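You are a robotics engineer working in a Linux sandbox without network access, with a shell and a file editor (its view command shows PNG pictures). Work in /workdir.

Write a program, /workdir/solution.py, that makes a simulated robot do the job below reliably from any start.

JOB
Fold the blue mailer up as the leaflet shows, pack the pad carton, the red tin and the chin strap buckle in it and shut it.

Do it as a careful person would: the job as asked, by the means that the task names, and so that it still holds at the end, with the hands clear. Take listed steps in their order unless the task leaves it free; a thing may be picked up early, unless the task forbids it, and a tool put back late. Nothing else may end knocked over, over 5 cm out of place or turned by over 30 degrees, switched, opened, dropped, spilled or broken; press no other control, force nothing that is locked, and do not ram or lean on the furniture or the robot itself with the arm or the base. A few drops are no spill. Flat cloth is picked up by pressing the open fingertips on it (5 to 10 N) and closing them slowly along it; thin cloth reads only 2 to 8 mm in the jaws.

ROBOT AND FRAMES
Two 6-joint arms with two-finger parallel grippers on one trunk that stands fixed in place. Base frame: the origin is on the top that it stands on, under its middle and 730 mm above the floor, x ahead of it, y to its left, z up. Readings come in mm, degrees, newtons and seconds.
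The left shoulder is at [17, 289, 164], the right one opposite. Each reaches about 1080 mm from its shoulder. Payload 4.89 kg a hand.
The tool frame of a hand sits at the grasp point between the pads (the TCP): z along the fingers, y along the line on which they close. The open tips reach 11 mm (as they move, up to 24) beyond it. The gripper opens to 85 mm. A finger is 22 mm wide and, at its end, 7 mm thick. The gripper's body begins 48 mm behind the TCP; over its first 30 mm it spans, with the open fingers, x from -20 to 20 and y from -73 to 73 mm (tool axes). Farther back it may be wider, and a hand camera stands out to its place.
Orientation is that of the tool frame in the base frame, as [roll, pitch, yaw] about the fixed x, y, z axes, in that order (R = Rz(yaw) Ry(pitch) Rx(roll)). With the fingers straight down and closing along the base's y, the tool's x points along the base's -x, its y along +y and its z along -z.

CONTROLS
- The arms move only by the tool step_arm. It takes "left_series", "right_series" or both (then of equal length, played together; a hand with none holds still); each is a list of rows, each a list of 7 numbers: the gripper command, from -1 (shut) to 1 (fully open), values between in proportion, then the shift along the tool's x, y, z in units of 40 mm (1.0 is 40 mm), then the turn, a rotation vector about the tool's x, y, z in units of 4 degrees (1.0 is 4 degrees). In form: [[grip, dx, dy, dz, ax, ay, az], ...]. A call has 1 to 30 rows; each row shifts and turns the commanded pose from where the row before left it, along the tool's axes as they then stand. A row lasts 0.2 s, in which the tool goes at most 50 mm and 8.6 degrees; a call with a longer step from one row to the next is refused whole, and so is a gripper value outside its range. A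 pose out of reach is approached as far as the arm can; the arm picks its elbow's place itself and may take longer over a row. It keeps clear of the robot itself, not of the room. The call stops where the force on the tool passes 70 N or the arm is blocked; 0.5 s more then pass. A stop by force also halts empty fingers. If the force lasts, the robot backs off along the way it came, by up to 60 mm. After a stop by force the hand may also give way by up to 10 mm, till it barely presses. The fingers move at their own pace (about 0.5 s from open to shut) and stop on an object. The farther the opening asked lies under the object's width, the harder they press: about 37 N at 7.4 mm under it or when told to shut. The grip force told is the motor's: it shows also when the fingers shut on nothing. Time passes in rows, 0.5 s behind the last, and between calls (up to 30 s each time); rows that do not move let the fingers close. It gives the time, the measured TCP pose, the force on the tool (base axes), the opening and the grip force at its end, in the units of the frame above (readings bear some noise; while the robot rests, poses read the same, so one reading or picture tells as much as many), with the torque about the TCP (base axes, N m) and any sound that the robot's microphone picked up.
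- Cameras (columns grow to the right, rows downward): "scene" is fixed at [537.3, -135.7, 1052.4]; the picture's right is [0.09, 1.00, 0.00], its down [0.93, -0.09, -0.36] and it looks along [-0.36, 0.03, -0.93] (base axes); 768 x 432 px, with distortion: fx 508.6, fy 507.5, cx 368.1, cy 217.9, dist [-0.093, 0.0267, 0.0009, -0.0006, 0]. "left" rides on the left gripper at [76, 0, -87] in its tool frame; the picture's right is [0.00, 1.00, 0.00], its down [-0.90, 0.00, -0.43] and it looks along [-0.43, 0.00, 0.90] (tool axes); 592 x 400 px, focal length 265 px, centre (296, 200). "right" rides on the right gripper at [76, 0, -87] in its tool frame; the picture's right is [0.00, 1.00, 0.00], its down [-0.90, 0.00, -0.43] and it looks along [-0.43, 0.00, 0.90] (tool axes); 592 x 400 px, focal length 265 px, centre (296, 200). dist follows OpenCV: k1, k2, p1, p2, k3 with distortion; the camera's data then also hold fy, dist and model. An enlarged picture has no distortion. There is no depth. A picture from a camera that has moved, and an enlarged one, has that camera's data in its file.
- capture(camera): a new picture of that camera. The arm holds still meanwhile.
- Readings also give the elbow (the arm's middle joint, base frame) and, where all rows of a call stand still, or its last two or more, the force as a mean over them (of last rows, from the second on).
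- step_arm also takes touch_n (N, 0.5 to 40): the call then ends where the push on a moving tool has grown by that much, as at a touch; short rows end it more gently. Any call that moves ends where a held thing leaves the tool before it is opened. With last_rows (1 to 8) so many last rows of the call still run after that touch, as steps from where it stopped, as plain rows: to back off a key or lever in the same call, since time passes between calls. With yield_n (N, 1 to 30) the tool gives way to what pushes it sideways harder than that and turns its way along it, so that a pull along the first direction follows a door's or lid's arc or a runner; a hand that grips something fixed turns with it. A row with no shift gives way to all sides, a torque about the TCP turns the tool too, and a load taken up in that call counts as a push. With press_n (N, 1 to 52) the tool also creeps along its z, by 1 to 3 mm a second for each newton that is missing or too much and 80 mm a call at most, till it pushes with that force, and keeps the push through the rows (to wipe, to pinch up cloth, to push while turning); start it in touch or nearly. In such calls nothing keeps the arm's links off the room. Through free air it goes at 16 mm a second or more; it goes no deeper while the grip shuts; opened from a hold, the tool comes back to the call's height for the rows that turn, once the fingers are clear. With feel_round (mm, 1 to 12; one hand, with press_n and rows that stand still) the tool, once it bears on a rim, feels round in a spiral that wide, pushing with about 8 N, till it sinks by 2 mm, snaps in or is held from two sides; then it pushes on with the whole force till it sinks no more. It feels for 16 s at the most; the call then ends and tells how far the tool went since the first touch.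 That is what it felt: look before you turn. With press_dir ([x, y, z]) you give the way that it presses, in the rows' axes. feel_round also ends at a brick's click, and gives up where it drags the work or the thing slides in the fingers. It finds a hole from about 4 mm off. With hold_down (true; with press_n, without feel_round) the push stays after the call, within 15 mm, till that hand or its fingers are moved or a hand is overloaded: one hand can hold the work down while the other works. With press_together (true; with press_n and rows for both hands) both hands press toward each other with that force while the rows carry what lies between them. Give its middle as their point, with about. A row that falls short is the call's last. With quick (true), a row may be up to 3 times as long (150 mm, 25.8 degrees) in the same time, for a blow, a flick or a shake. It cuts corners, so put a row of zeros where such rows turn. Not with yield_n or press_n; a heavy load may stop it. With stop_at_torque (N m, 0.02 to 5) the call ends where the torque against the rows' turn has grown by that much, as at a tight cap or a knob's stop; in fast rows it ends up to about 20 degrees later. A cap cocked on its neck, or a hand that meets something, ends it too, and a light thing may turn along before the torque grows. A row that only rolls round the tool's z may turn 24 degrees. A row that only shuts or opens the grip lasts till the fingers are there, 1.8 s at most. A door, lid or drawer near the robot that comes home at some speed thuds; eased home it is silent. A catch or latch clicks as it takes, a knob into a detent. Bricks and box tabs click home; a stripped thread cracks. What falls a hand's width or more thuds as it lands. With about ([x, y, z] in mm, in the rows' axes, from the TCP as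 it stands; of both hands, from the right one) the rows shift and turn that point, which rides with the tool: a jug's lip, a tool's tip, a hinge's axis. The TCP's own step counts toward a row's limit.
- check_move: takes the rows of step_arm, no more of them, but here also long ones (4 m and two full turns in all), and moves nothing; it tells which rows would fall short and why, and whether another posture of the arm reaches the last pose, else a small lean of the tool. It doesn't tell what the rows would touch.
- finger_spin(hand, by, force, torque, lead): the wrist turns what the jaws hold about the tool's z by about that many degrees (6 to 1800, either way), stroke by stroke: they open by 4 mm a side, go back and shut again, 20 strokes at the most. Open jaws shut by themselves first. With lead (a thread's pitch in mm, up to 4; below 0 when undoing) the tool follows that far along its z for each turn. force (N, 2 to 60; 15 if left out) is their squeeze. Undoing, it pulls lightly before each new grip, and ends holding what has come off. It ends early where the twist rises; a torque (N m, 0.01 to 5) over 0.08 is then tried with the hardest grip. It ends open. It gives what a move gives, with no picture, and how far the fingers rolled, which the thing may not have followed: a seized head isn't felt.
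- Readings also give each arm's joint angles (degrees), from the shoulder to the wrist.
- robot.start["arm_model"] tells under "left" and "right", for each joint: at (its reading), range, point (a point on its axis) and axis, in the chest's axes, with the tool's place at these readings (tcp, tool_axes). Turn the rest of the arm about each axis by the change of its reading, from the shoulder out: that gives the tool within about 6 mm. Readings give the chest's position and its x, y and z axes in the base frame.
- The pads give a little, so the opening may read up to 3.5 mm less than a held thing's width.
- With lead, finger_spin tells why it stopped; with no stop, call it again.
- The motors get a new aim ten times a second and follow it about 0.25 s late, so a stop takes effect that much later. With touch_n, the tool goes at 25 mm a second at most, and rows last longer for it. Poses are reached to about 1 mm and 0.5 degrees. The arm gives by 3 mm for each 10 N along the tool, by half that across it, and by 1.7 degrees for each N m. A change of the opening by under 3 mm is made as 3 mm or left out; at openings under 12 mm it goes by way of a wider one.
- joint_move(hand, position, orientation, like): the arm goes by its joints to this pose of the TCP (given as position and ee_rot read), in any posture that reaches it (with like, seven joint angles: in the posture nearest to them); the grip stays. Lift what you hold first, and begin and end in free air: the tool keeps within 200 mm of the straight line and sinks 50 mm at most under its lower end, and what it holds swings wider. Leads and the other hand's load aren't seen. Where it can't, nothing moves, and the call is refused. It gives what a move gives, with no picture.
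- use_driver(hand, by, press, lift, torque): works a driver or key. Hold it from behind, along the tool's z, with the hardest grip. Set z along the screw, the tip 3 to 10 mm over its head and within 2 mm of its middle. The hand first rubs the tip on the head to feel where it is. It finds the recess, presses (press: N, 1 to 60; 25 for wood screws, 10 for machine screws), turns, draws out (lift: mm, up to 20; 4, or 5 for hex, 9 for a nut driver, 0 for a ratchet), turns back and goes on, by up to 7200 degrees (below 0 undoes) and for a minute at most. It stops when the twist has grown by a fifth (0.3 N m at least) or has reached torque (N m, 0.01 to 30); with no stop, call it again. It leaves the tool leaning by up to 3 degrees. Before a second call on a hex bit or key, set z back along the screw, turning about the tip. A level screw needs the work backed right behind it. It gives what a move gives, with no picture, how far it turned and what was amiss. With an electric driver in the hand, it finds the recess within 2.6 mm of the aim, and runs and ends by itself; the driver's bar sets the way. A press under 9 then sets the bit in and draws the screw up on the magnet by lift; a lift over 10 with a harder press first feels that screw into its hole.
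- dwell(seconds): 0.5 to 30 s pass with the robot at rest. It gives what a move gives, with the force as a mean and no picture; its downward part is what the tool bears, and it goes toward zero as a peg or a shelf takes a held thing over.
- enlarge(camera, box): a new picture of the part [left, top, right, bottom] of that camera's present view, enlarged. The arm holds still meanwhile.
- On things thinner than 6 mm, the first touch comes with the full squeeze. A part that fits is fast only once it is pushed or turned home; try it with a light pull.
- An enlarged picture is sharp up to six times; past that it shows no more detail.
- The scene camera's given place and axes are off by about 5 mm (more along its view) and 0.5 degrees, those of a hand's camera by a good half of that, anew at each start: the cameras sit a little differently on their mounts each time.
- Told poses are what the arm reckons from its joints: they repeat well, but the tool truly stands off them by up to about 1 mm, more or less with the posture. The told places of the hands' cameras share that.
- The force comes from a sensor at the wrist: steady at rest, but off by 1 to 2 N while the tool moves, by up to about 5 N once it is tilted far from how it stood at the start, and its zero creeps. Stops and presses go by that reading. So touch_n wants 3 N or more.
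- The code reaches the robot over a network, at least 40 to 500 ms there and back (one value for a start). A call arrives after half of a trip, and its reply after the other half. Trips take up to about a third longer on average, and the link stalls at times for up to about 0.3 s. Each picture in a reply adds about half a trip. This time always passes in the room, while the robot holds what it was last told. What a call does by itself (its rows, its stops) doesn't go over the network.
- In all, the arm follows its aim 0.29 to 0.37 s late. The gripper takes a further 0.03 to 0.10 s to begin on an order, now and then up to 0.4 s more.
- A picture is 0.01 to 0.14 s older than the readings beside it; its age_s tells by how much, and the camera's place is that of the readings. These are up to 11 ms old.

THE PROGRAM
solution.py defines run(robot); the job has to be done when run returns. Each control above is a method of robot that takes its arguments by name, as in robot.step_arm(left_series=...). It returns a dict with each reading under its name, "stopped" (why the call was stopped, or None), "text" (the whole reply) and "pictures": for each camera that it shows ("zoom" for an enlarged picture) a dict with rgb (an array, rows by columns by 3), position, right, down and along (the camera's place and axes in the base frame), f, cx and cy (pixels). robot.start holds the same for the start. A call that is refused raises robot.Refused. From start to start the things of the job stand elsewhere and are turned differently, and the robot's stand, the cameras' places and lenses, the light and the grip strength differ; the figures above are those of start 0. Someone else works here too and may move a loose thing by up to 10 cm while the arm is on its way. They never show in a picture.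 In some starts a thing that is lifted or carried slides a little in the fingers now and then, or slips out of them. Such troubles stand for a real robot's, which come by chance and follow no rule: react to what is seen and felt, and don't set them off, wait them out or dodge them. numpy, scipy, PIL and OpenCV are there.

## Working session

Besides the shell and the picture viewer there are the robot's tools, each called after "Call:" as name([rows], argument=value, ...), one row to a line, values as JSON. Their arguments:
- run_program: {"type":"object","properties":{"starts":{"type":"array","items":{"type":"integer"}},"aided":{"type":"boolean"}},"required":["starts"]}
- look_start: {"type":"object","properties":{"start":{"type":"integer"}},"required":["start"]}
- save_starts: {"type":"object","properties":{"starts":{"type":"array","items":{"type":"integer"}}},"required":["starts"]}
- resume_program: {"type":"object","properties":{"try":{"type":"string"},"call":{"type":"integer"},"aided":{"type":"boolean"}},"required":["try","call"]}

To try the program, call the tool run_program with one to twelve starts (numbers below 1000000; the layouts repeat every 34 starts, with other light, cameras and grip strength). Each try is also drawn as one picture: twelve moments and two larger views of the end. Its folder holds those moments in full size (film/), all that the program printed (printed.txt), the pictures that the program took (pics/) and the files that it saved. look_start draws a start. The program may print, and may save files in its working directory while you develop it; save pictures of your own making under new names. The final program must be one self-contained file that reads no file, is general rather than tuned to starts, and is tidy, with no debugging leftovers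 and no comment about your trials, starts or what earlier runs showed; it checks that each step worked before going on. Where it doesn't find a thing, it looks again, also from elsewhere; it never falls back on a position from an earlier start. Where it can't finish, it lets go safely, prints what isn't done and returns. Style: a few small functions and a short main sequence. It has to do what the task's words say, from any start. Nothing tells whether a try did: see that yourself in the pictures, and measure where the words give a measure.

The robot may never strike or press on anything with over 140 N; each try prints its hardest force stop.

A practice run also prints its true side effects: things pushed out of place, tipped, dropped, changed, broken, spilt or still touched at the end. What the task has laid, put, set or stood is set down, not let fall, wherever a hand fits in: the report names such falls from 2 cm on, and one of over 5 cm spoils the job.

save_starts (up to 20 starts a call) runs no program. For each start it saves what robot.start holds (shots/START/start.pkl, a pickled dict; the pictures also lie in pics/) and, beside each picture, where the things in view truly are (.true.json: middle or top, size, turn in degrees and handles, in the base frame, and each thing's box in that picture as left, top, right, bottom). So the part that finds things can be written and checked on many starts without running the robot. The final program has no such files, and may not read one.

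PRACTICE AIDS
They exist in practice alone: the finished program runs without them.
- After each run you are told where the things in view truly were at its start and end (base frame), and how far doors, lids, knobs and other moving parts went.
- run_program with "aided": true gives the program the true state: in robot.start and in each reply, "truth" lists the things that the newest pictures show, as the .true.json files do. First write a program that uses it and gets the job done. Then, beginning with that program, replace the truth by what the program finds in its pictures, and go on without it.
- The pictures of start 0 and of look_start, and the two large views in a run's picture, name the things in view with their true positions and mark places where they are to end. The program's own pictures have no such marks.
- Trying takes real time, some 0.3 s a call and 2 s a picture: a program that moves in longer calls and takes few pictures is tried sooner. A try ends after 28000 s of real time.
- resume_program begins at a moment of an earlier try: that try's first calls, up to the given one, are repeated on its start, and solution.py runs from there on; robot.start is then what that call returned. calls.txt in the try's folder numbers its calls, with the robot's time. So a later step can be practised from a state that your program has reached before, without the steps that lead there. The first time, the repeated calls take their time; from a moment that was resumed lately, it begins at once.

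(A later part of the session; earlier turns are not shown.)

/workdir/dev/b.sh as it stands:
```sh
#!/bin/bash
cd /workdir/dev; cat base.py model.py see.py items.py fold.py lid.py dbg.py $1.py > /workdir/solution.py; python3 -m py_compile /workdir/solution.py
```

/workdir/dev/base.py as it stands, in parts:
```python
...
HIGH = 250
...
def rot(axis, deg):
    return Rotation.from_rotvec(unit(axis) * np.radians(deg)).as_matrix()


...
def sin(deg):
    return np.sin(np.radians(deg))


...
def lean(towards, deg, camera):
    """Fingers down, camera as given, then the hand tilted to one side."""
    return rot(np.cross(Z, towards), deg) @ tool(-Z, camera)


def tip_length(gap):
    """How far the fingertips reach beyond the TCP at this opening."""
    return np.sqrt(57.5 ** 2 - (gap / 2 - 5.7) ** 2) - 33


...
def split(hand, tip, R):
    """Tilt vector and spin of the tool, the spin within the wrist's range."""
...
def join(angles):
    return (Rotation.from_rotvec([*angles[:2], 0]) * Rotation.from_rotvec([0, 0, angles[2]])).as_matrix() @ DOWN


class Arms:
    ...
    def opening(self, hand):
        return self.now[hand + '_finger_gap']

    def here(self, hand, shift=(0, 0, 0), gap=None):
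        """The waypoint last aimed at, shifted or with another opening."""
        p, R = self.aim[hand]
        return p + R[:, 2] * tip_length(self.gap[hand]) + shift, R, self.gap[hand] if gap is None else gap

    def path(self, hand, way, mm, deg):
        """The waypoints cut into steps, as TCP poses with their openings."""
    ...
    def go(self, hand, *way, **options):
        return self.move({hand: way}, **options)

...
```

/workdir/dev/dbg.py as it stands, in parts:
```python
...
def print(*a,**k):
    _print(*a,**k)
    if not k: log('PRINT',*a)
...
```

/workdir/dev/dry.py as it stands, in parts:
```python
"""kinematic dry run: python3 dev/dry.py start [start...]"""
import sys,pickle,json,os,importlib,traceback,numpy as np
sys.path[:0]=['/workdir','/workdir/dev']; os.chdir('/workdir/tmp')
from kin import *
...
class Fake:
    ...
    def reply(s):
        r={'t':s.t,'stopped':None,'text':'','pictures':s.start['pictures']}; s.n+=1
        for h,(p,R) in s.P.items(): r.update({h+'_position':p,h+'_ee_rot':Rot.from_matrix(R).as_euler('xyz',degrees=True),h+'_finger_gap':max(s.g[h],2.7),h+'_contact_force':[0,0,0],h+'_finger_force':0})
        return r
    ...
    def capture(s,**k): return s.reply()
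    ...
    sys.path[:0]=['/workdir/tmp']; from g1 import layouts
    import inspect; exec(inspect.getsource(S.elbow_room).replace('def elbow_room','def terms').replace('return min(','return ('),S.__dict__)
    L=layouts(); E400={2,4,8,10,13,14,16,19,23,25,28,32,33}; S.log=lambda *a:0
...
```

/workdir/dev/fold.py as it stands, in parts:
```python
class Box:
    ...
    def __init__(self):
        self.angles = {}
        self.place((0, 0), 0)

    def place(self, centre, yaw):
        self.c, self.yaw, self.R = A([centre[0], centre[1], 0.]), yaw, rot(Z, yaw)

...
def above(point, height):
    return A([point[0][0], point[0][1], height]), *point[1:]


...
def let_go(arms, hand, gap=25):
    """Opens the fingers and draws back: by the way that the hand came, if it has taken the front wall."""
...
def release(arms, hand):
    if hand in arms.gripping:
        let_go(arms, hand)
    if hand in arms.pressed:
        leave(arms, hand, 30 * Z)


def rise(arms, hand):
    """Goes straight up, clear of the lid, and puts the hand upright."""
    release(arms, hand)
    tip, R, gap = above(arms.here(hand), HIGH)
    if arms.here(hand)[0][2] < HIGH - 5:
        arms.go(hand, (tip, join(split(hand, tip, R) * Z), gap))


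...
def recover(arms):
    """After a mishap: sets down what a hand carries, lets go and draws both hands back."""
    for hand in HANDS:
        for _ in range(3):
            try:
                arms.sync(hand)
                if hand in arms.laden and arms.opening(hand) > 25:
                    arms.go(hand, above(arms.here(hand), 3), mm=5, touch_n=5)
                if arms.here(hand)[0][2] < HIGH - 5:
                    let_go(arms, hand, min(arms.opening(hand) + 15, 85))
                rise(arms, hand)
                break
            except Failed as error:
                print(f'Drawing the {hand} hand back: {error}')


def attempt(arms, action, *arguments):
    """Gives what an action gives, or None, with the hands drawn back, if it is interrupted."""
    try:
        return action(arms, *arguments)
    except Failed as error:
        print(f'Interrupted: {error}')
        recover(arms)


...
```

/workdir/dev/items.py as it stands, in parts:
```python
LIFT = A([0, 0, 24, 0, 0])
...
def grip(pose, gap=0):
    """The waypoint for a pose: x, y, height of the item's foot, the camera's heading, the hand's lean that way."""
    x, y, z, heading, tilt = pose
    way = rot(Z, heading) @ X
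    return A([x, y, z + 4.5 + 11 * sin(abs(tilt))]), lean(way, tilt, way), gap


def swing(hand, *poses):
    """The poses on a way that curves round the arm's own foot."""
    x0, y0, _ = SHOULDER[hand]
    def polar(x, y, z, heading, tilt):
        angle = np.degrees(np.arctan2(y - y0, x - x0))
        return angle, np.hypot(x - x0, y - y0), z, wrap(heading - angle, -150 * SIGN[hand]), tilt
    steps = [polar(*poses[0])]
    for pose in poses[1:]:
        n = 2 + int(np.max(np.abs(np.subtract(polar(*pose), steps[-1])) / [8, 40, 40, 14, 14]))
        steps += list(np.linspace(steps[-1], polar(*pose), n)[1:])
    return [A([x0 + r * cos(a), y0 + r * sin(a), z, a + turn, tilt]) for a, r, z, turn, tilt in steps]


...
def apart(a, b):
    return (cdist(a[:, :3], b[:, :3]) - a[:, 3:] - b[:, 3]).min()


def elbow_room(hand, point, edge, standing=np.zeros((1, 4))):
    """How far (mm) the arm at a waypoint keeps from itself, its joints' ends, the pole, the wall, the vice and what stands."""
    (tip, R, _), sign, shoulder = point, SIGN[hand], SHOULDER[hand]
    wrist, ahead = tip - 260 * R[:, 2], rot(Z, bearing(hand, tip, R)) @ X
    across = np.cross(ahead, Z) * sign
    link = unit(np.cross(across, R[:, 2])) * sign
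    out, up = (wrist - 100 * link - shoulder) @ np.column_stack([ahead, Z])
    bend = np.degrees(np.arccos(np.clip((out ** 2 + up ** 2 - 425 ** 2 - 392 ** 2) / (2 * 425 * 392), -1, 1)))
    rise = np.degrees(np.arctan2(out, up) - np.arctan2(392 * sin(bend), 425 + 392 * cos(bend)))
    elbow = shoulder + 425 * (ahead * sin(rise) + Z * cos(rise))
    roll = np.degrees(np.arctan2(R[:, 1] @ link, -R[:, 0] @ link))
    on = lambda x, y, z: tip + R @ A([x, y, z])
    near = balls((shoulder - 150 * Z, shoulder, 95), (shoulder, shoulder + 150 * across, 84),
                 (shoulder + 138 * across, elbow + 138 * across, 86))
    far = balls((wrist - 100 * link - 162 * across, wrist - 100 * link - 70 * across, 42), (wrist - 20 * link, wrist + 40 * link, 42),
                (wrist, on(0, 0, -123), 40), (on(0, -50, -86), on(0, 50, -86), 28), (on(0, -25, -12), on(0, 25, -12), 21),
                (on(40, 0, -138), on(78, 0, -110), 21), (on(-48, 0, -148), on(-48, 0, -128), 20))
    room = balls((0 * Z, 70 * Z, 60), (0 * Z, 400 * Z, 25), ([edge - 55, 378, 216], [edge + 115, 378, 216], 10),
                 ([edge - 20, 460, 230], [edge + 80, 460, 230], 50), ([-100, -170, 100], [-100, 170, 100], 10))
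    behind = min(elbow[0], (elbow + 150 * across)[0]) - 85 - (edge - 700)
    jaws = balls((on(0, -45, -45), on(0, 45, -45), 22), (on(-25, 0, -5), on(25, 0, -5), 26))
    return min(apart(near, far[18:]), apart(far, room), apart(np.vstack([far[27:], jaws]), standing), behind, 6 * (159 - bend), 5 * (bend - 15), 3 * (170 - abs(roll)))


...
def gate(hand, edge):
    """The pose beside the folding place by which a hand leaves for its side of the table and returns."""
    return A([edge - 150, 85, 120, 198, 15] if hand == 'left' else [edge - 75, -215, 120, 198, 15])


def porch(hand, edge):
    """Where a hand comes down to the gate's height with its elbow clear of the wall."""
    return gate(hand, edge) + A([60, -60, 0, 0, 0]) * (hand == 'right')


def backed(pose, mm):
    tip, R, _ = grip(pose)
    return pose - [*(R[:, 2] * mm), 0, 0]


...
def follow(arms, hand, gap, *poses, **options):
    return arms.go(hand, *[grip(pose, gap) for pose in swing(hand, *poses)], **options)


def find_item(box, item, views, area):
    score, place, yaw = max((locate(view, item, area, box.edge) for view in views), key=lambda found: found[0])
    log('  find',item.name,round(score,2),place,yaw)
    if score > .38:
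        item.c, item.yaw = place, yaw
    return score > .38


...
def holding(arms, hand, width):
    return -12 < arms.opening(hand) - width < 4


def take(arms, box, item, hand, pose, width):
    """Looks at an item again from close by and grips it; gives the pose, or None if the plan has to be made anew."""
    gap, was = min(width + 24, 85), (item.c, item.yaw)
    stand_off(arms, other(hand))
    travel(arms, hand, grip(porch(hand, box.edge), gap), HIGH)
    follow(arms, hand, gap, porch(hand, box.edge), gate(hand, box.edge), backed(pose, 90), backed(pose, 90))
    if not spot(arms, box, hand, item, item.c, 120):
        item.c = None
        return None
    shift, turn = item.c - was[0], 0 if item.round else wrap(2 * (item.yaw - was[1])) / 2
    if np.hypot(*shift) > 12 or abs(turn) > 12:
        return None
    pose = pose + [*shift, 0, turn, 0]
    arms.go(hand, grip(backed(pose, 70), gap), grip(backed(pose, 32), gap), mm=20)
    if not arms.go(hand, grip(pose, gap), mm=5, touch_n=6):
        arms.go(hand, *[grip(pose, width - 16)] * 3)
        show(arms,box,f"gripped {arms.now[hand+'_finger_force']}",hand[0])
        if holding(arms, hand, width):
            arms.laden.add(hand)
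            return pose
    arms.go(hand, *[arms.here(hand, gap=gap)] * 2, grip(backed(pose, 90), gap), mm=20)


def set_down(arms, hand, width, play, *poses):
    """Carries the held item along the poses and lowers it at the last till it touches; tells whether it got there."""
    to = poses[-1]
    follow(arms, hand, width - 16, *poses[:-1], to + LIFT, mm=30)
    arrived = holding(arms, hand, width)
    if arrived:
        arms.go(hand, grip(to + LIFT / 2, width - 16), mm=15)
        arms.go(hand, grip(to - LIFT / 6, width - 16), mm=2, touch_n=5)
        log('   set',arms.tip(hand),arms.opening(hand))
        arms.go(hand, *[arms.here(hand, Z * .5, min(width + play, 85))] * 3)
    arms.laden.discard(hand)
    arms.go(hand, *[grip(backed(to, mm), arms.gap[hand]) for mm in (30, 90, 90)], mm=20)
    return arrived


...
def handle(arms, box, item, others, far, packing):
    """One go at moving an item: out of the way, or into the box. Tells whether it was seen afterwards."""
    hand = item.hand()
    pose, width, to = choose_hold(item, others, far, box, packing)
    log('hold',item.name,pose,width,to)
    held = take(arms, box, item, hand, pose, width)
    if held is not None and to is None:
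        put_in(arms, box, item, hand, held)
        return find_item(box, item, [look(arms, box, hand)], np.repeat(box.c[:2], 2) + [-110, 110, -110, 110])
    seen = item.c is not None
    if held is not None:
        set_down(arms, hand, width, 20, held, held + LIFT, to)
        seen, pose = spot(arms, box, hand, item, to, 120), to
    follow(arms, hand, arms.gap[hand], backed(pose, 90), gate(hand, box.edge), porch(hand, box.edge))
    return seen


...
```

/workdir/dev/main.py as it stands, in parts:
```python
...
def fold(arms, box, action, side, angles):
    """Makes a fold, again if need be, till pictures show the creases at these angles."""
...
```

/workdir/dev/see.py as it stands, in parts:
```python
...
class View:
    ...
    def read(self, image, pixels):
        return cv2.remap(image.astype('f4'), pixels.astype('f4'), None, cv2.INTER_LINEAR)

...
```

```bash
cd /workdir; cut -c1-220 runs/060_start129/log.txt; sed -n 15,40p runs/059_start129/calls.txt | tr '\n' '|'; echo; sed -n 15,40p runs/060_start129/calls.txt | tr '\n' '|'
```

```text
== finding the things
   mv 1 l t=2 [429.1 210.2 380.5] [-179.8    0.1 -180. ] F [ 0.4  0.4 -0.4] q [ 11.1 -11.7   0.   93.9  82.4  89.8  11.1] el [-26.  429.9 580.1] g 85.3
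   mv 1 r t=2 [ 429.4 -289.7  379.9] [-179.7   -0.1  180. ] F [-0.4  0.  -0.7] q [ -0.4 -16.2   0.   97.2  80.9  90.3  -0.4] el [ -58.1 -411.9  572.1] g 85.3
   mv 2 l t=6 [289.7 150.3 307.6] [179.9  15.  -90.1] F [1.2 0.7 0.9] q [ 36.3 -14.6   0.  105.7  82.1 102.  127.2] el [-30. 478. 575.] g 85.3
   mv 4 l t=9 [309.6  19.8 185.1] [-179.9    0.2 -179.9] F [-0.3  0.7 -0.3] q [ 41.5  -1.4   0.  114.  112.8  90.   41.6] el [ 48.1 422.  589.2] g 85.3
   mv 6 l t=13 [259.7  19.9 254.6] [-179.9   -0.1   90.1] F [ 1.3  0.1 -1.4] q [ 46.1  -7.7   0.  109.1 101.2  90.1 -43.8] el [ 15.  456.  584.9] g 85.3
   mv 8 l t=16 [399.8 180.6 338.3] [179.9  19.9  15. ] F [-1.4 -0.2 -1.5] q [  10.7   -4.2    0.    91.4   69.2   81.4 -155.6] el [ 28. 419. 588.] g 85.3
   mv 10 r t=19 [ 289.7 -230.5  306.6] [179.9  15.1  90. ] F [0.6 0.9 0. ] q [ 25.1 -24.4   0.  112.7  81.9 103.7 115.9] el [-101.9 -488.   551.1] g 85.3
   mv 12 r t=23 [ 309.6 -100.2  184.3] [-179.7    0.2  179.9] F [ 0.   0.2 -0.5] q [ 33.  -11.    0.  122.5 111.5  90.3  33.1] el [ -12.  -457.9  580.9] g 85.3
   mv 14 r t=26 [259.9 -99.8 253.7] [-179.8   -0.2  -90.2] F [ 0.2  0.3 -0.2] q [ 37.4 -18.4   0.  117.3  98.9  90.2 -52.4] el [ -50.8 -496.1  566.9] g 85.3
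   mv 16 r t=30 [ 399.6 -260.   338.1] [179.9  20.1 -15. ] F [-0.9  0.5 -0.4] q [   0.5   -8.2    0.    94.6   66.9   84.8 -165.4] el [  -1.1 -414.   585. ] g 85.3
survey 0.8333333333333334 1476 [ 245.7 -158.1    0. ] 55.05241759444922 [-1.9  0.2  3.5 -0.5  0.1 -0.2] [-0.1 -3.9  1.5 -0.   0.3 -0.4]
  find pad carton 0.79 [ 274 -511] 58.0
  find red tin 0.82 [197 168] 0
  find chin strap buckle 0.7 [103 204] 140.5
== clearing the way
hold red tin [197 168   0   0  15] 44 [243 260   0  30  15]
   mv 18 r t=39 [ 430.2 -320.2  249.2] [-180.    -0.3 -179.8] F [-0.3 -0.4 -0.4] q [ -5.3 -17.5   0.  115.3  97.6  90.   -5.5] el [ -65.9 -401.1  569. ] g 0.0
   mv 19 l t=45 [247.6  84.8 142.6] [ 179.9   15.2 -161.8] F [2.1 0.5 0.7] q [ 50.1 -11.6   0.  131.8 125.9 104.1  67.7] el [ -0.1 481.3 580.1] g 68.4
   mv 20 l t=46 [248.6  84.7 126.9] [-179.8   14.8 -162.2] F [2.5 1.  0.1] q [ 49.7 -10.2   0.  133.5 129.3 103.6  66.7] el [  5.9 473.  582. ] g 68.4
   mv 22 l t=54 [220.6 167.8  94.3] [179.6  15.1  -0.2] F [-0.5 -1.5 -1. ] q [  24.4  -16.5    0.   137.8  107.6   83.5 -156.5] el [-52.9 464.  572. ] g 68.4
  find red tin 0.81 [197 167] 0
   mv 24 l t=56 [205.6 166.2  38.2] [179.6  15.2  -0.1] F [-0.4 -0.2 -0.9] q [  25.9  -10.8    0.   144.3  119.9   83.1 -155. ] el [-15. 448. 582.] g 68.4
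   mv 25 l t=58 [197.2 166.4   6.7] [179.6  15.2  -0.1] F [-0.2 -0.1 -0.2] q [  26.5   -6.2    0.   147.6  128.    83.  -154.3] el [ 16.1 434.1 587.1] g 68.4
   mv 26 l t=59 [197.4 166.7   8.3] [179.6  15.2  -0.1] F [ 0.  -0.5 -1.4] q [  26.3   -7.3    0.   147.   126.2   83.  -154.5] el [  7.8 438.2 586.1] g 44.1
#26 gripped 21.3 t=59 l[238.5 225.6 8.3] F[-0.4 -0.3 -1.4] g44.1 | M[246.0 -157.0 2.0] 55.0 tilt 0 
  MOVED 27 red tin [199.0, 167.0, 14.0] 121.0 -> [245.0, 261.0, 37.0] 151.0 0
   mv 27 l t=62 [243.1 259.4  31.6] [-180.    15.1   29.9] F [-1.  -1.6 -1.8] q [  -1.8  -22.6    0.   151.5  115.5   83.  -152.8] el [-103.   408.   556.1] g 44.1
  MOVED 28 red tin [245.0, 261.0, 37.0] 151.0 -> [245.0, 261.0, 25.0] 151.0 0
   mv 28 l t=62 [243.6 260.2  19.8] [-179.9   15.2   29.8] F [-0.5 -0.8 -1.4] q [  -2.   -20.3    0.   152.7  118.9   83.  -153. ] el [-87.1 408.1 563. ] g 44.1
  MOVED 29 red tin [245.0, 261.0, 25.0] 151.0 -> [245.0, 261.0, 10.0] 151.0 0
   mv 29 l t=65 [243.5 259.5   4.4] [-180.    15.1   29.8] F [-0.8 -0.5 -1.1] q [  -1.8  -17.     0.   154.2  123.8   83.  -152.8] el [-63.8 409.  570.9] g 44.1
   set [243.5 259.5   4.4] 44.1
   mv 30 l t=66 [243.  259.8   3.1] [-180.    15.1   29.8] F [-1.6 -0.7 -1.1] q [  -1.7  -16.     0.   154.8  125.4   83.  -152.7] el [-57. 410. 573.] g 64.4
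   mv 31 l t=68 [263.2 270.9  93.3] [-180.    15.1   29.8] F [-0.4 -0.5 -2. ] q [  -4.1  -27.4    0.   143.6  102.5   83.6 -155.1] el [-135.   399.   541.1] g 64.4
  find red tin 0.8 [244 260] 0
   mv 33 l t=75 [248.5  84.4 127.5] [-180.    14.9 -161.8] F [ 1.4  1.8 -0.2] q [ 49.9 -10.2   0.  133.2 128.7 103.8  67.4] el [  5.9 473.  582. ] g 64.4
== raising the front wall
   mv 34 l t=77 [230.9  79.1 194.9] [-179.9   14.9 -161.9] F [ 1.   0.7 -0.5] q [ 52.5 -15.5   0.  126.5 116.2 104.   70. ] el [-14.2 506.  573.9] g 79.5
   mv 35 l t=78 [230.4  79.3 250. ] [ 180.     0.1 -161.9] F [-0.1  1.1 -1.2] q [ 42.9 -17.9   0.  117.2  99.3  90.   60.9] el [-40.  503.8 568. ] g 79.5
PRINT Stopped: harness end. Not done: raising the front wall, raising the back wall, turning ears in, turning ears in, rolling the right wall in, rolling the left wall in, packing the pad carton, packing the red tin, pac
15 26.5 s capture|16 29.6 s step_arm|17 29.6 s capture|18 39.3 s step_arm|19 45.8 s step_arm|20 47.0 s step_arm|21 53.7 s step_arm|22 55.0 s step_arm|23 55.0 s capture|24 56.5 s step_arm|25 58.6 s step_arm|26 59.9 s step_arm|27 62.2 s step_arm|28 62.7 s step_arm|29 63.6 s step_arm|30 64.6 s step_arm|31 65.7 s step_arm|32 67.4 s step_arm|33 69.5 s step_arm|34 72.0 s step_arm|35 74.1 s step_arm|36 78.8 s step_arm|37 83.7 s step_arm|38 83.7 s capture|39 89.5 s step_arm|40 93.0 s step_arm|
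15 26.4 s capture|16 29.5 s step_arm|17 29.6 s capture|18 38.7 s step_arm|19 45.1 s step_arm|20 46.4 s step_arm|21 53.1 s step_arm|22 54.4 s step_arm|23 54.4 s capture|24 55.9 s step_arm|25 58.0 s step_arm|26 59.3 s step_arm|27 61.5 s step_arm|28 62.4 s step_arm|29 64.7 s step_arm|30 66.0 s step_arm|31 67.8 s step_arm|32 67.9 s capture|33 74.6 s step_arm|34 76.7 s step_arm|35 77.7 s step_arm|
```

```bash
cd /workdir; cat > solution.py <<'EOF'
import numpy as np
def run(robot):
    s=robot.start
    print({k:v for k,v in s.items() if k not in('pictures','truth','arm_model','text') and not k.startswith(('right','chest'))})
    robot.capture(camera='scene'); robot.capture(camera='left')
    r=robot.enlarge(camera='scene',box=[300,200,700,425])
EOF
```

```text
(no output)
```

Call:
resume_program(try="runs/059_start129", call=27)

```text
start 129: the program ran to its end; ended at 62 s after 3 calls; force stops 0; side effects: none; picture: runs/061_start129/film.png
truly, at the start (base frame, mm): blue mailer middle [246.0, -157.0, 2.0], turned 55.0 degrees; pad carton middle [273.0, -511.0, 9.0], turned -122.0 degrees; blue mailer inside top [242.0, -155.0, 3.0], turned 55.0 degrees; red tin middle [198.0, 167.0, 9.0], turned 121.0 degrees; chin strap buckle middle [104.0, 205.0, 8.0], turned -42.0 degrees; blue mailer right inner wall middle [358.0, 2.0, 2.0], turned to 0.0 degrees (shut 90.0, open 0.0); blue mailer right front ear middle [383.0, -113.0, 2.0], turned to -0.0 degrees (shut 90.0, open 0.0); blue mailer right wall top middle [338.0, -26.0, 2.0], turned to 0.0 degrees (shut 90.0, open 0.0); blue mailer right outer wall middle [318.0, -55.0, 2.0], turned to -0.0 degrees (shut 90.0, open 0.0); blue mailer left front ear middle [250.0, -301.0, 2.0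], turned to -0.0 degrees (shut 90.0, open 0.0)
truly, at the end (base frame, mm): blue mailer middle [246.0, -157.0, 2.0], turned 55.0 degrees; pad carton middle [273.0, -511.0, 9.0], turned -122.0 degrees; blue mailer inside top [242.0, -155.0, 3.0], turned 55.0 degrees; red tin middle [249.0, 265.0, 9.0], turned 141.0 degrees; chin strap buckle middle [104.0, 205.0, 8.0], turned -42.0 degrees; blue mailer right lid wing middle [163.0, 30.0, 2.0], turned to 0.0 degrees (shut 90.0, open 0.0); blue mailer right back ear middle [241.0, -13.0, 2.0], turned to 0.0 degrees (shut 90.0, open 0.0); blue mailer right inner wall middle [358.0, 2.0, 2.0], turned to 0.0 degrees (shut 90.0, open 0.0); blue mailer right wall top middle [338.0, -26.0, 2.0], turned to 0.0 degrees (shut 90.0, open 0.0); blue mailer front wall middle [317.0, -208.0, 2.0], turned to 0.0 degrees (shut 90.0, open 0.0); blue mailer left front ear middle [250.0, -301.0, 2.0], turned to -0.0 degrees (shut 90.0, open 0.0); blue mailer right outer wall middle [318.0, -55.0, 2.0], turned to -0.0 degrees (shut 90.0, open 0.0); blue mailer right front ear middle [383.0, -113.0, 2.0], turned to -0.0 degrees (shut 90.0, open 0.0); blue mailer tuck flap middle [35.0, -9.0, 2.0], turned to -0.0 degrees (shut 90.0, open 0.0); blue mailer lid middle [103.0, -57.0, 2.0], turned to -0.0 degrees (shut 90.0, open 0.0); blue mailer left outer wall middle [174.0, -259.0, 2.0], turned to -0.0 degrees (shut 90.0, open 0.0)
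truly, parts that move: blue mailer right inner wall turns from 90 (shut) to 0 (open) degrees: 0 at the start, 0 to 0 on the way, 0 at the end; blue mailer right front ear turns from 90 (shut) to 0 (open) degrees: -0 at the start, -0 to -0 on the way, -0 at the end; blue mailer right wall top turns from 90 (shut) to 0 (open) degrees: 0 at the start, 0 to 0 on the way, 0 at the end; blue mailer right outer wall turns from 90 (shut) to 0 (open) degrees: -0 at the start, -0 to -0 on the way, -0 at the end; blue mailer left front ear turns from 90 (shut) to 0 (open) degrees: -0 at the start, -0 to -0 on the way, -0 at the end; blue mailer front wall turns from 90 (shut) to 0 (open) degrees: 0 at the start, 0 to 0 on the way, 0 at the end; blue mailer right back ear turns from 90 (shut) to 0 (open) degrees: 0 at the start, 0 to 0 on the way, 0 at the end; blue mailer right lid wing turns from 90 (shut) to 0 (open) degrees: 0 at the start, 0 to 0 on the way, 0 at the end
{'stopped': None, 't': 62.2, 'left_position': [249.0, 262.6, 53.6], 'left_ee_rot': [179.8, 15.0, 29.8], 'left_contact_force': [-1.7, -1.3, -1.2], 'left_wrist_torque': [0.14, -0.21, -0.03], 'left_finger_gap': 43.5, 'left_finger_force': 1.0, 'left_joint angles': [-2.0, -22.8, 0.0, 151.5, 115.5, 82.9, -153.0], 'left_elbow': [-104.0, 406.9, 556.1], "left joints allow a turn about the tool's z of": [20.0, -320.0]}
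```

```bash
cd /workdir; cat > solution.py <<'EOF'
import numpy as np
def run(robot):
    s=robot.start
    print({k:v for k,v in s.items() if k not in('pictures','truth','arm_model','text') and not k.startswith(('right','chest'))})
EOF
```

```text
(no output)
```

Call:
resume_program(try="runs/059_start129", call=30)

```text
start 129: the program ran to its end; ended at 66 s after 0 calls; force stops 0; side effects: spares tin is still touched; picture: runs/062_start129/film.png
truly, at the start (base frame, mm): blue mailer middle [246.0, -157.0, 2.0], turned 55.0 degrees; pad carton middle [273.0, -511.0, 9.0], turned -122.0 degrees; blue mailer inside top [242.0, -155.0, 3.0], turned 55.0 degrees; red tin middle [198.0, 167.0, 9.0], turned 121.0 degrees; chin strap buckle middle [104.0, 205.0, 8.0], turned -42.0 degrees; blue mailer right inner wall middle [358.0, 2.0, 2.0], turned to 0.0 degrees (shut 90.0, open 0.0); blue mailer right front ear middle [383.0, -113.0, 2.0], turned to -0.0 degrees (shut 90.0, open 0.0); blue mailer right wall top middle [338.0, -26.0, 2.0], turned to 0.0 degrees (shut 90.0, open 0.0); blue mailer right outer wall middle [318.0, -55.0, 2.0], turned to -0.0 degrees (shut 90.0, open 0.0); blue mailer left front ear middle [250.0, -301.0, 2.0], turned to -0.0 degrees (shut 90.0, open 0.0)
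truly, at the end (base frame, mm): blue mailer middle [246.0, -157.0, 2.0], turned 55.0 degrees; pad carton middle [273.0, -511.0, 9.0], turned -122.0 degrees; blue mailer inside top [242.0, -155.0, 3.0], turned 55.0 degrees; red tin middle [245.0, 261.0, 9.0], turned 151.0 degrees; chin strap buckle middle [104.0, 205.0, 8.0], turned -42.0 degrees; blue mailer right lid wing middle [163.0, 30.0, 2.0], turned to 0.0 degrees (shut 90.0, open 0.0); blue mailer right back ear middle [241.0, -13.0, 2.0], turned to 0.0 degrees (shut 90.0, open 0.0); blue mailer right inner wall middle [358.0, 2.0, 2.0], turned to 0.0 degrees (shut 90.0, open 0.0); blue mailer right wall top middle [338.0, -26.0, 2.0], turned to 0.0 degrees (shut 90.0, open 0.0); blue mailer front wall middle [317.0, -208.0, 2.0], turned to 0.0 degrees (shut 90.0, open 0.0); blue mailer right outer wall middle [318.0, -55.0, 2.0], turned to -0.0 degrees (shut 90.0, open 0.0); blue mailer left front ear middle [250.0, -301.0, 2.0], turned to -0.0 degrees (shut 90.0, open 0.0); blue mailer right front ear middle [383.0, -113.0, 2.0], turned to -0.0 degrees (shut 90.0, open 0.0); blue mailer tuck flap middle [35.0, -9.0, 2.0], turned to -0.0 degrees (shut 90.0, open 0.0); blue mailer lid middle [103.0, -57.0, 2.0], turned to -0.0 degrees (shut 90.0, open 0.0); blue mailer back wall middle [174.0, -106.0, 2.0], turned to -0.0 degrees (shut 90.0, open 0.0)
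truly, parts that move: blue mailer right inner wall turns from 90 (shut) to 0 (open) degrees: 0 at the start, 0 to 0 on the way, 0 at the end; blue mailer right front ear turns from 90 (shut) to 0 (open) degrees: -0 at the start, -0 to -0 on the way, -0 at the end; blue mailer right wall top turns from 90 (shut) to 0 (open) degrees: 0 at the start, 0 to 0 on the way, 0 at the end; blue mailer right outer wall turns from 90 (shut) to 0 (open) degrees: -0 at the start, -0 to -0 on the way, -0 at the end; blue mailer left front ear turns from 90 (shut) to 0 (open) degrees: -0 at the start, -0 to -0 on the way, -0 at the end; blue mailer right lid wing turns from 90 (shut) to 0 (open) degrees: 0 at the start, 0 to 0 on the way, 0 at the end; blue mailer right back ear turns from 90 (shut) to 0 (open) degrees: 0 at the start, 0 to 0 on the way, 0 at the end; blue mailer front wall turns from 90 (shut) to 0 (open) degrees: 0 at the start, 0 to 0 on the way, 0 at the end
{'stopped': "stopped in row 7 (left hand): the force on the tool changed by as much as was asked; the commanded pose now lies on the row's line, as far along as the tool got", 't': 65.8, 'left_position': [248.0, 263.0, 24.3], 'left_ee_rot': [-179.8, 15.2, 30.3], 'left_contact_force': [-0.7, 0.1, -1.1], 'left_wrist_torque': [-0.06, -0.07, 0.02], 'left_finger_gap': 44.1, 'left_finger_force': 21.8, 'left_joint angles': [-2.0, -16.8, 0.0, 154.4, 124.1, 83.0, -152.5], 'left_elbow': [-63.0, 408.9, 571.1], "left joints allow a turn about the tool's z of": [20.0, -320.0], 'stopped in row 7 (left hand)': "the force on the tool changed by as much as was asked; the commanded pose now lies on the row's line, as far along as the tool got"}
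```

```bash
cd /workdir; grep -h "gripped [0-9]" runs/05[0-8]*/log.txt | awk '{print $3}' | sort -n | awk '{a[NR]=$1} END{print NR,a[1],a[2],a[3],a[4],a[5],a[int(NR/2)],a[NR]}'; grep -n "here(.*gap\|here(hand, Z \* .5\|recover(\|attempt(\|persist(" dev/{base,fold,items,lid,main,see}.py; grep -h -B3 -A6 "left the tool" runs/05[0-8]*/log.txt | grep -A6 -B3 "STOP" | grep -v LOOK | cut -c1-170 | grep -B2 -A4 -i "tin\|carton\|buckle" | head -60
```

```text
129 0.0 0.1 0.1 0.1 0.2 30.2 41.4
dev/base.py:104:    def here(self, hand, shift=(0, 0, 0), gap=None):
dev/fold.py:58:    arms.go(hand, *[arms.here(hand, arms.aim[hand][1] @ shift, gap) for shift in shifts], mm=20)
dev/fold.py:83:def recover(arms):
dev/fold.py:99:def attempt(arms, action, *arguments):
dev/fold.py:105:        recover(arms)
dev/fold.py:108:def persist(arms, action, *arguments):
dev/fold.py:110:    result = attempt(arms, lambda *given: [action(*given)], *arguments)
dev/items.py:243:    arms.go(hand, *[arms.here(hand, gap=gap)] * 2, grip(backed(pose, 90), gap), mm=20)
dev/items.py:255:        arms.go(hand, *[arms.here(hand, Z * .5, min(width + play, 85))] * 3)
dev/items.py:301:    if not attempt(arms, handle, box, item, others, far, packing):
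dev/items.py:302:        persist(arms, look, box, 'right')
dev/items.py:303:        persist(arms, search, box, item)
dev/items.py:321:        persist(arms, settle, box)
dev/main.py:21:        attempt(arms, action, box, side)
dev/main.py:22:        if persist(arms, folded, box, box.hand(side), angles):
dev/main.py:50:            recover(arms)
== rolling a side wall in
--
  find chin strap buckle 0.73 [156. 138.] 2.5
#305 gripped 32.8 t=695 l[-229.7 -52.6 8.3] F[0.0 -0.3 0.4] g37.2 | M[278.0 -65.0 2.0] -72.0 tilt 0 B=89 F=89 lBE=90 lFE=90 lI=91 lO=90 lT=88 lW=1 rT=90
  MOVED 306 chin strap buckle [157.0, 137.0, 11.0] -177.0 -> [185.0, 133.0, 8.0] -128.0 0
  STOP 306 stopped in row 13 (left hand): the held thing left the tool; the commanded pose is now the measured one
  HEARD 306 thud
  find chin strap buckle 0.33 [ 288.  -109.3] 19.0
  find chin strap buckle 0.64 [184 132] 53.5
   in box at [-217.6  -28.8] 125.76449696236045
--
  MOVED 214 blue mailer [325.0, -58.0, 2.0] -73.0 -> [322.0, -49.0, 87.0] -73.0 62
  MOVED 216 blue mailer [322.0, -49.0, 87.0] -73.0 -> [325.0, -59.0, 3.0] -73.0 0
--
#235 ridge t=560 r[89.1 -0.3 65.2] F[-1.7 -4.7 18.1] g0.0 | M[326.0 -59.0 2.0] -73.0 tilt 0 F=88 lFE=90 lI=92 lO=90 lT=87 rBE=90 rFE=90 rI=89 rO=90 rT=90
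#243 CHECK r t=573 mv 0.9 0.78/116 err [0.0 0.5] -0.4 front=90:26/26 back=90:34/53 lid=-2:34/48 o=90:15/19 | M[325.0 -59.0 2.0] -73.0 tilt 0 B=89 rBE=90 rI=89 rO=90 rT=90
== packing the pad carton
--
  MOVED 160 blue mailer [329.0, -73.0, 89.0] -72.0 -> [325.0, -63.0, 3.0] -72.0 1
  STOP 178 stopped in row 5 (left hand): the held thing left the tool; the commanded pose is now the measured one
#180 pinched t=445 l[-90.8 -0.4 16.1] F[-2.9 -0.0 7.8] g9.2 | M[326.0 -62.0 2.0] -72.0 tilt 0 B=85 F=86 lBE=90 lFE=90 lI=110 lO=90 lT=70 rBE=83 rFE=84
--
#220 ridge t=538 r[87.6 0.1 65.2] F[0.3 -0.3 16.2] g0.0 | M[327.0 -64.0 2.0] -73.0 tilt 0 F=88 lFE=90 lI=92 lO=90 lT=88 rBE=90 rFE=90 rI=91 rO=90 rT=89
#228 CHECK r t=551 mv 1.2 0.92/117 err [-0.3 -0.7] 0.0 front=90:28/28 back=90:49/52 lid=-2:44/47 o=90:15/19 | M[327.0 -64.0 2.0] -73.0 tilt 0 lid=-1 rBE=90 rFE=90 rI=91 r
== packing the pad carton
--
  MOVED 176 blue mailer [283.0, -71.0, 87.0] -72.0 -> [280.0, -61.0, 2.0] -72.0 1
  STOP 194 stopped in row 5 (left hand): the held thing left the tool; the commanded pose is now the measured one
#196 pinched t=481 l[-89.5 0.7 14.0] F[-0.1 -1.5 2.9] g9.2 | M[281.0 -62.0 2.0] -72.0 tilt 0 B=85 F=86 lBE=90 lFE=90 lI=109 lO=90 lT=71 rBE=84 rFE=84
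--
#236 ridge t=573 r[89.2 -0.4 65.4] F[0.3 -2.0 17.5] g0.0 | M[282.0 -62.0 2.0] -72.0 tilt 0 F=88 lFE=90 lI=93 lO=90 lT=86 rBE=90 rFE=90 rI=91 rO=90 rT=88
#244 CHECK r t=587 mv 1.0 0.85/117 err [0.9 -0.1] 0.1 front=90:28/28 back=90:41/51 lid=-2:38/46 o=90:15/20 | M[281.0 -62.0 2.0] -72.0 tilt 0 B=89 rBE=90 rFE=90 rI=91 rO=9
== packing the pad carton
--
  MOVED 198 blue mailer [276.0, -61.0, 2.0] -72.0 -> [274.0, -51.0, 88.0] -72.0 62
  MOVED 200 blue mailer [274.0, -51.0, 88.0] -72.0 -> [276.0, -61.0, 3.0] -72.0 0
  STOP 211 stopped in row 5 (right hand): the held thing left the tool; the commanded pose is now the measured one
--
#219 ridge t=544 r[88.6 -0.2 64.8] F[-0.2 -5.1 19.5] g0.0 | M[277.0 -62.0 2.0] -72.0 tilt 0 F=88 lFE=90 lI=94 lO=90 lT=85 rBE=90 rFE=90 rI=90 rO=90 rT=90
#227 CHECK r t=559 mv 2.2 0.82/114 err [0.1 -0.3] 0.2 front=90:26/26 back=90:36/52 lid=-2:33/47 o=90:15/18 | M[277.0 -62.0 2.0] -72.0 tilt 0 B=89 lT=85 lid=-1 rBE=90 rFE=
== packing the pad carton
--
  STOP 218 stopped in row 6 (right hand): the held thing left the tool; the commanded pose is now the measured one
#220 pinched t=513 r[90.2 -0.3 11.5] F[-1.2 -1.4 1.9] g9.1 | M[329.0 -60.0 2.0] -72.0 tilt 0 B=82 F=86 lBE=83 lFE=84 lid=1 rBE=90 rFE=90 rI=110 rO=90 rT=70 rW=1
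  HEARD 221 click, click
--
#202 ridge t=488 l[-88.3 -1.2 65.8] F[-0.8 -3.7 17.3] g0.0 | M[325.0 -63.0 2.0] -72.0 tilt 0 F=88 lBE=90 lFE=90 lI=90 lO=90 lT=90 rFE=90 rI=92 rO=90 rT=87
#210 CHECK l t=503 mv 0.6 0.90/112 err [0.4 -0.7] 0.3 front=90:25/25 back=90:44/50 lid=-1:39/45 o=90:15/19 | M[324.0 -63.0 2.0] -72.0 tilt 0 B=89 lBE=90 lFE=90 lI=90 lO=9
== packing the pad carton
--
  find chin strap buckle 0.7 [226. 156.] 28.0
#306 gripped 22.3 t=704 l[-236.9 -23.6 7.9] F[1.5 1.0 0.1] g37.2 | M[321.0 -64.0 2.0] -73.0 tilt 0 B=89 F=89 lBE=90 lFE=90 lI=90 lO=90 lT=89 rT=85 rW=1
  MOVED 307 chin strap buckle [228.0, 156.0, 13.0] 29.0 -> [250.0, 108.0, 8.0] 153.0 0
  STOP 307 stopped in row 26 (left hand): the held thing left the tool; the commanded pose is now the measured one
  HEARD 307 thud
  find chin strap buckle 0.38 [ 340.  -126.4] 20.5
  find chin strap buckle 0.68 [249 107] 154.0
   in box at [-185.5  -17.6] -133.10270293997428
--
  MOVED 259 blue mailer [282.0, -63.0, 2.0] -71.0 -> [286.0, -73.0, 87.0] -72.0 62
```

```bash
cd /workdir; grep -h "gripped [0-9]" runs/05[0-8]*/log.txt | awk '{print $3, $(NF>12?11:NF)}' | sort -n | head -14 | tr '\n' ';'; echo; grep -h "gripped [0-9]" runs/05[0-8]*/log.txt | sort -k3 -n | head -12 | cut -c1-110; grep -h -A3 "thud" runs/0[45]*/log.txt | grep -c thud; grep -h -B2 "HEARD.*thud" runs/0[45]*/log.txt | grep -v LOOK | cut -c1-150 | head -60
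```

```text
0.0 g21.2;0.1 g21.1;0.1 g21.1;0.1 g32.0;0.2 g20.8;0.3 g28.3;19.1 g37.2;19.4 g36.9;19.6 g36.9;19.6 g44.0;19.7 g37.2;19.8 g47.1;19.8 g78.8;19.9 g44.1;
#323 gripped 0.0 t=761 l[-214.3 -21.1 7.3] F[-0.1 -0.6 -0.6] g21.2 | M[282.0 -68.0 2.0] -72.0 tilt 0 B=89 F=89
#236 gripped 0.1 t=618 r[236.9 -70.4 6.9] F[0.3 0.1 -1.9] g32.0 | M[329.0 -62.0 2.0] -73.0 tilt 0 B=89 F=89 rB
#257 gripped 0.1 t=609 l[-394.9 -73.2 7.4] F[0.2 0.8 -0.1] g21.1 | M[321.0 -62.0 2.0] -72.0 tilt 0 lBE=90 lFE=
#289 gripped 0.1 t=701 l[-329.6 -111.5 6.3] F[-0.2 -0.8 -2.3] g21.1 | M[325.0 -66.0 2.0] -73.0 tilt 0 lBE=90 l
#346 gripped 0.2 t=775 l[-223.8 -38.0 6.4] F[0.3 0.2 -1.5] g20.8 | M[330.0 -61.0 2.0] -72.0 tilt 0 B=89 F=89 l
#26 gripped 0.3 t=67 l[193.5 132.9 7.1] F[-0.3 0.5 1.3] g28.3 | M[242.0 -80.0 2.0] 99.0 tilt 0 
#317 gripped 19.1 t=765 l[-220.2 -18.8 7.9] F[0.5 0.0 -0.1] g37.2 | M[325.0 -66.0 2.0] -73.0 tilt 0 B=89 F=89 
#307 gripped 19.4 t=719 l[-216.2 -52.2 8.4] F[0.7 -0.8 -1.2] g36.9 | M[275.0 -58.0 2.0] -72.0 tilt 0 B=89 F=89
#269 gripped 19.6 t=658 l[-335.5 18.8 8.7] F[-0.2 -0.0 -1.4] g44.0 | M[325.0 -67.0 2.0] -73.0 tilt 0 lBE=90 lF
#40 gripped 19.6 t=95 l[218.4 213.4 7.4] F[-0.0 -0.4 -0.2] g36.9 | M[262.0 -208.0 2.0] 51.0 tilt 0 
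#303 gripped 19.7 t=735 l[-320.9 -190.5 10.7] F[-0.6 -0.9 -3.3] g37.2 | M[325.0 -66.0 2.0] -73.0 tilt 0 lFE=90
#236 gripped 19.8 t=568 r[340.0 -133.3 11.2] F[-0.6 0.5 -0.3] g78.8 | M[276.0 -59.0 2.0] -72.0 tilt 0 F=89 rBE
4
  MOVED 426 chin strap buckle [144.0, -95.0, 134.0] -171.0 -> [183.0, -108.0, 11.0] -178.0 0
  STOP 426 stopped in row 3 (right hand): the held thing left the tool; the commanded pose is now the measured one
  HEARD 426 thud, thud
--
  MOVED 423 chin strap buckle [143.0, -87.0, 130.0] -169.0 -> [270.0, -122.0, 11.0] -177.0 0
  STOP 423 stopped in row 5 (right hand): the held thing left the tool; the commanded pose is now the measured one
  HEARD 423 thud
--
  MOVED 306 chin strap buckle [157.0, 137.0, 11.0] -177.0 -> [185.0, 133.0, 8.0] -128.0 0
  STOP 306 stopped in row 13 (left hand): the held thing left the tool; the commanded pose is now the measured one
  HEARD 306 thud
--
  MOVED 307 chin strap buckle [228.0, 156.0, 13.0] 29.0 -> [250.0, 108.0, 8.0] 153.0 0
  STOP 307 stopped in row 26 (left hand): the held thing left the tool; the commanded pose is now the measured one
  HEARD 307 thud
```

```bash
cd /workdir; cp -r dev dev_bak7; python3 - <<'EOF'
import re
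def sub(f,a,b,n=1):
    s=open(f).read(); assert s.count(a)>=1,(f,a); open(f,'w').write(s.replace(a,b) if n==0 else s.replace(a,b,n))
sub('dev/base.py','''        """The waypoint last aimed at, shifted or with another opening."""
        p, R = self.aim[hand]
        return p + R[:, 2] * tip_length(self.gap[hand]) + shift, R, self.gap[hand] if gap is None else gap
''','''        """The waypoint of the pose last aimed at, shifted or with another opening."""
        (p, R), gap = self.aim[hand], self.gap[hand] if gap is None else gap
        return p + R[:, 2] * tip_length(gap) + shift, R, gap
''')
sub('dev/items.py',"    return -12 < arms.opening(hand) - width < 4\n","    return -12 < arms.opening(hand) - width < 4 and arms.now[hand + '_finger_force'] > 8\n")
sub('dev/items.py','''    arrived = holding(arms, hand, width)
    if arrived:
        arms.go(hand, grip(to + LIFT / 2, width - 16), mm=15)
        arms.go(''','''    if holding(arms, hand, width):
        arms.go(hand, grip(to + LIFT / 2, width - 16), mm=15)
    arrived = holding(arms, hand, width)
    if arrived:
        arms.go(''')
sub('dev/items.py','''def swing(hand, *poses):''','''def pose_of(point):
    """The pose of a waypoint."""
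    (x, y, z), R, _ = point
    heading = np.degrees(np.arctan2(R[1, 0], R[0, 0]))
    tilt = np.degrees(np.arcsin(-R[:, 2] @ rot(Z, heading) @ X))
    return A([x, y, z - 4.5 - 11 * sin(abs(tilt)), heading, tilt])


def swing(hand, *poses):''')
sub('dev/fold.py','''        self.angles = {}
        self.place((0, 0), 0)''','''        self.angles, self.edge = {}, None
        self.place((0, 0), 0)''')
sub('dev/fold.py','''def rise(arms, hand):
    """Goes straight up, clear of the lid, and puts the hand upright."""
    release(arms, hand)
    tip, R, gap = above(arms.here(hand), HIGH)
    if arms.here(hand)[0][2] < HIGH - 5:
        arms.go(hand, (tip, join(split(hand, tip, R) * Z), gap))
''','''def risen(arms, hand):
    """The waypoint straight above a hand, clear of the lid, with the hand upright."""
    tip, R, gap = above(arms.here(hand), HIGH)
    return tip, join(split(hand, tip, R) * Z), gap


def rise(arms, hand):
    release(arms, hand)
    if arms.here(hand)[0][2] < HIGH - 5:
        arms.go(hand, risen(arms, hand))
''')
sub('dev/fold.py','''def recover(arms):
    """After a mishap: sets down what a hand carries, lets go and draws both hands back."""''','''def recover(arms, box):
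    """After a mishap: sets down what a hand carries, lets go and draws both hands back, by the gate where it is tight."""''')
sub('dev/fold.py','''                    let_go(arms, hand, min(arms.opening(hand) + 15, 85))
''','''                    let_go(arms, hand, min(arms.opening(hand) + 15, 85))
                    if box.edge and elbow_room(hand, risen(arms, hand), box.edge) < 0:
                        go_home(arms, box, hand, pose_of(arms.here(hand)))
''')
sub('dev/fold.py','''def attempt(arms, action, *arguments):''','''def attempt(arms, action, box, *arguments):''')
sub('dev/fold.py','''        return action(arms, *arguments)
    except Failed as error:
        print(f'Interrupted: {error}')
        recover(arms)''','''        return action(arms, box, *arguments)
    except Failed as error:
        print(f'Interrupted: {error}')
        recover(arms, box)''')
sub('dev/main.py','recover(arms)','recover(arms, box)')
sub('dev/items.py','''def find_item(''','''def go_home(arms, box, hand, pose):
    follow(arms, hand, arms.gap[hand], pose, gate(hand, box.edge), porch(hand, box.edge))


def find_item(''')
sub('dev/items.py','''    follow(arms, hand, arms.gap[hand], backed(pose, 90), gate(hand, box.edge), porch(hand, box.edge))
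    return seen''','''    go_home(arms, box, hand, backed(pose, 90))
    return seen''')
sub('dev/dry.py',"h+'_finger_force':0","h+'_finger_force':20")
EOF
dev/b.sh main; cat > tmp/t_room.py <<'EOF'
import sys; sys.path[:0]=['/workdir','/workdir/dev']
import solution as S, numpy as np, inspect
exec(inspect.getsource(S.elbow_room).replace('def elbow_room','def terms').replace('return min(','return ('),S.__dict__)
A=np.array
for p in ([200,100,5,30,15],[100,-200,0,-140,-35],[300,30,50,198,45]): print(p,S.pose_of(S.grip(A(p,float))))
for E in (350,400):
  for hand,s in (('left',1),('right',-1)):
    print(E,hand)
    for y in range(460,-200,-60):
        row=[]
        for x in range(20,E+60,40):
            v=[]
            for hd in (198,30*s,-90*s,90*s):
                tip=A([x,y*s,250.]); R=S.lean(S.X,0,S.rot(S.Z,hd)@S.X)
                t=S.terms(hand,(tip,R,0),E); v.append((min(t),int(np.argmin(t))))
            row.append(f'{min(v[:1])[0]:5.0f}/{min(v[:1])[1]}')
        print(f'{y*s:5d}',' '.join(row))
EOF
python3 tmp/t_room.py
```

```text
[200, 100, 5, 30, 15] [200. 100.   5.  30.  15.]
[100, -200, 0, -140, -35] [ 100. -200.   -0. -140.  -35.]
[300, 30, 50, 198, 45] [ 300.   30.   50. -162.   45.]
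350 left
  460   -12/0   -16/0    -7/0    -7/0   -18/0    18/0     3/1   -28/1   -39/1   -39/1
  400    -8/0   -86/3   -13/0    -8/0   -17/0    19/0    21/1   -10/1   -23/1   -22/1
  340  -110/3   -86/3   -43/3   -13/0     2/3    -6/3    20/3    17/1    17/1    18/1
  280   -74/3  -100/3   -82/3   -59/3   -33/3    -1/3    34/3    56/1    56/1    57/1
  220    31/3   -10/3   -28/3   -26/3    -9/3    17/3    49/3    85/3   111/1   111/1
  160    66/1    58/3    41/3    36/3    44/3    61/3    86/3   115/3   148/3   169/1
  100    12/1    32/1    35/1    55/1    85/1   108/3   127/3   151/3   178/3   209/3
   40   -20/1   -22/1   -14/1    22/1    61/1   101/1   141/1   181/1   209/3   236/3
  -20   -36/1    -5/1     6/1    34/1    69/1   107/1   145/1   184/1   224/1   262/3
  -80   -17/1     4/1    39/1    76/1   103/1   133/1   167/1   203/1   240/1   277/1
 -140    41/1    51/1    73/1   103/1   136/1   172/1   202/1   233/1   267/1   301/1
350 right
 -460    -7/0   -16/0   -12/0    -7/0   -13/0    14/0    56/0    99/0   130/3   157/3
 -400   -13/0   -86/3    -8/0    -7/0   -16/0    12/0    56/3    71/3   102/3   139/3
 -340  -110/3   -86/3   -43/3   -17/0    -3/0    -6/3    20/3    56/3    96/3   139/3
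 -280   -74/3  -100/3   -82/3   -59/3   -33/3    -1/3    34/3    73/3   114/3   155/3
 -220    31/3   -10/3   -28/3   -26/3    -9/3    17/3    49/3    85/3   124/3   163/3
 -160    60/1    58/3    41/3    36/3    44/3    61/3    86/3   115/3   148/3   183/3
 -100     1/1    17/1    47/1    83/1    95/3   108/3   127/3   151/3   178/3   209/3
  -40   -36/1    -6/1    24/1    46/1    78/1   114/1   151/1   185/3   209/3   236/3
   20   -36/1   -29/1   -18/1    21/1    60/1   100/1   140/1   180/1   220/1   260/1
   80    -3/1    13/1    16/1    41/1    74/1   110/1   148/1   187/1   226/1   240/1
  140    47/1    67/1    73/1    88/1   111/1   141/1   173/1   187/1   187/1   187/1
400 left
  460   -12/0   -16/0    -7/0    -7/0   -18/0    18/0    48/1    12/1   -21/1   -39/1   -39/1
  400   -43/3  -136/3   -13/0    -8/0   -17/0    19/0     6/3    21/3    -3/1   -22/1   -22/1
  340  -160/3  -136/3   -93/3   -16/3   -48/3   -56/3   -30/3     6/3    19/1    18/1    17/1
  280  -124/3  -150/3  -132/3  -109/3   -83/3   -51/3   -16/3    23/3    57/1    57/1    56/1
  220   -19/3   -60/3   -78/3   -76/3   -59/3   -33/3    -1/3    35/3    74/3   111/1   111/1
  160    37/3     8/3    -9/3   -14/3    -6/3    11/3    36/3    65/3    98/3   133/3   169/1
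  100    12/1    32/1    35/1    40/3    45/3    58/3    77/3   101/3   128/3   159/3   191/3
   40   -20/1   -22/1   -14/1    22/1    61/1    99/3   115/3   135/3   159/3   186/3   215/3
  -20   -36/1    -5/1     6/1    34/1    69/1   107/1   145/1   167/3   188/3   212/3   238/3
  -80   -17/1     4/1    39/1    76/1   103/1   133/1   167/1   194/3   214/3   236/3   261/3
 -140    41/1    51/1    73/1   103/1   136/1   172/1   199/3   217/3   236/3   258/3   282/3
400 right
 -460    -7/0   -16/0   -12/0    -7/0   -13/0    14/0    56/0    64/3    80/3   107/3   141/3
 -400   -43/3  -136/3    -8/0    -7/0   -16/0    12/0     6/3    21/3    52/3    89/3   129/3
 -340  -160/3  -136/3   -93/3   -17/0   -48/3   -56/3   -30/3     6/3    46/3    89/3   132/3
 -280  -124/3  -150/3  -132/3  -109/3   -83/3   -51/3   -16/3    23/3    64/3   105/3   147/3
 -220   -19/3   -60/3   -78/3   -76/3   -59/3   -33/3    -1/3    35/3    74/3   113/3   154/3
 -160    37/3     8/3    -9/3   -14/3    -6/3    11/3    36/3    65/3    98/3   133/3   170/3
 -100     1/1    17/1    44/3    40/3    45/3    58/3    77/3   101/3   128/3   159/3   191/3
  -40   -36/1    -6/1    24/1    46/1    78/1    99/3   115/3   135/3   159/3   186/3   215/3
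   20   -36/1   -29/1   -18/1    21/1    60/1   100/1   140/1   167/3   188/3   212/3   238/3
   80    -3/1    13/1    16/1    41/1    74/1   110/1   148/1   187/1   214/3   236/3   240/1
  140    47/1    67/1    73/1    88/1   111/1   141/1   173/1   194/1   188/1   187/1   187/1
```

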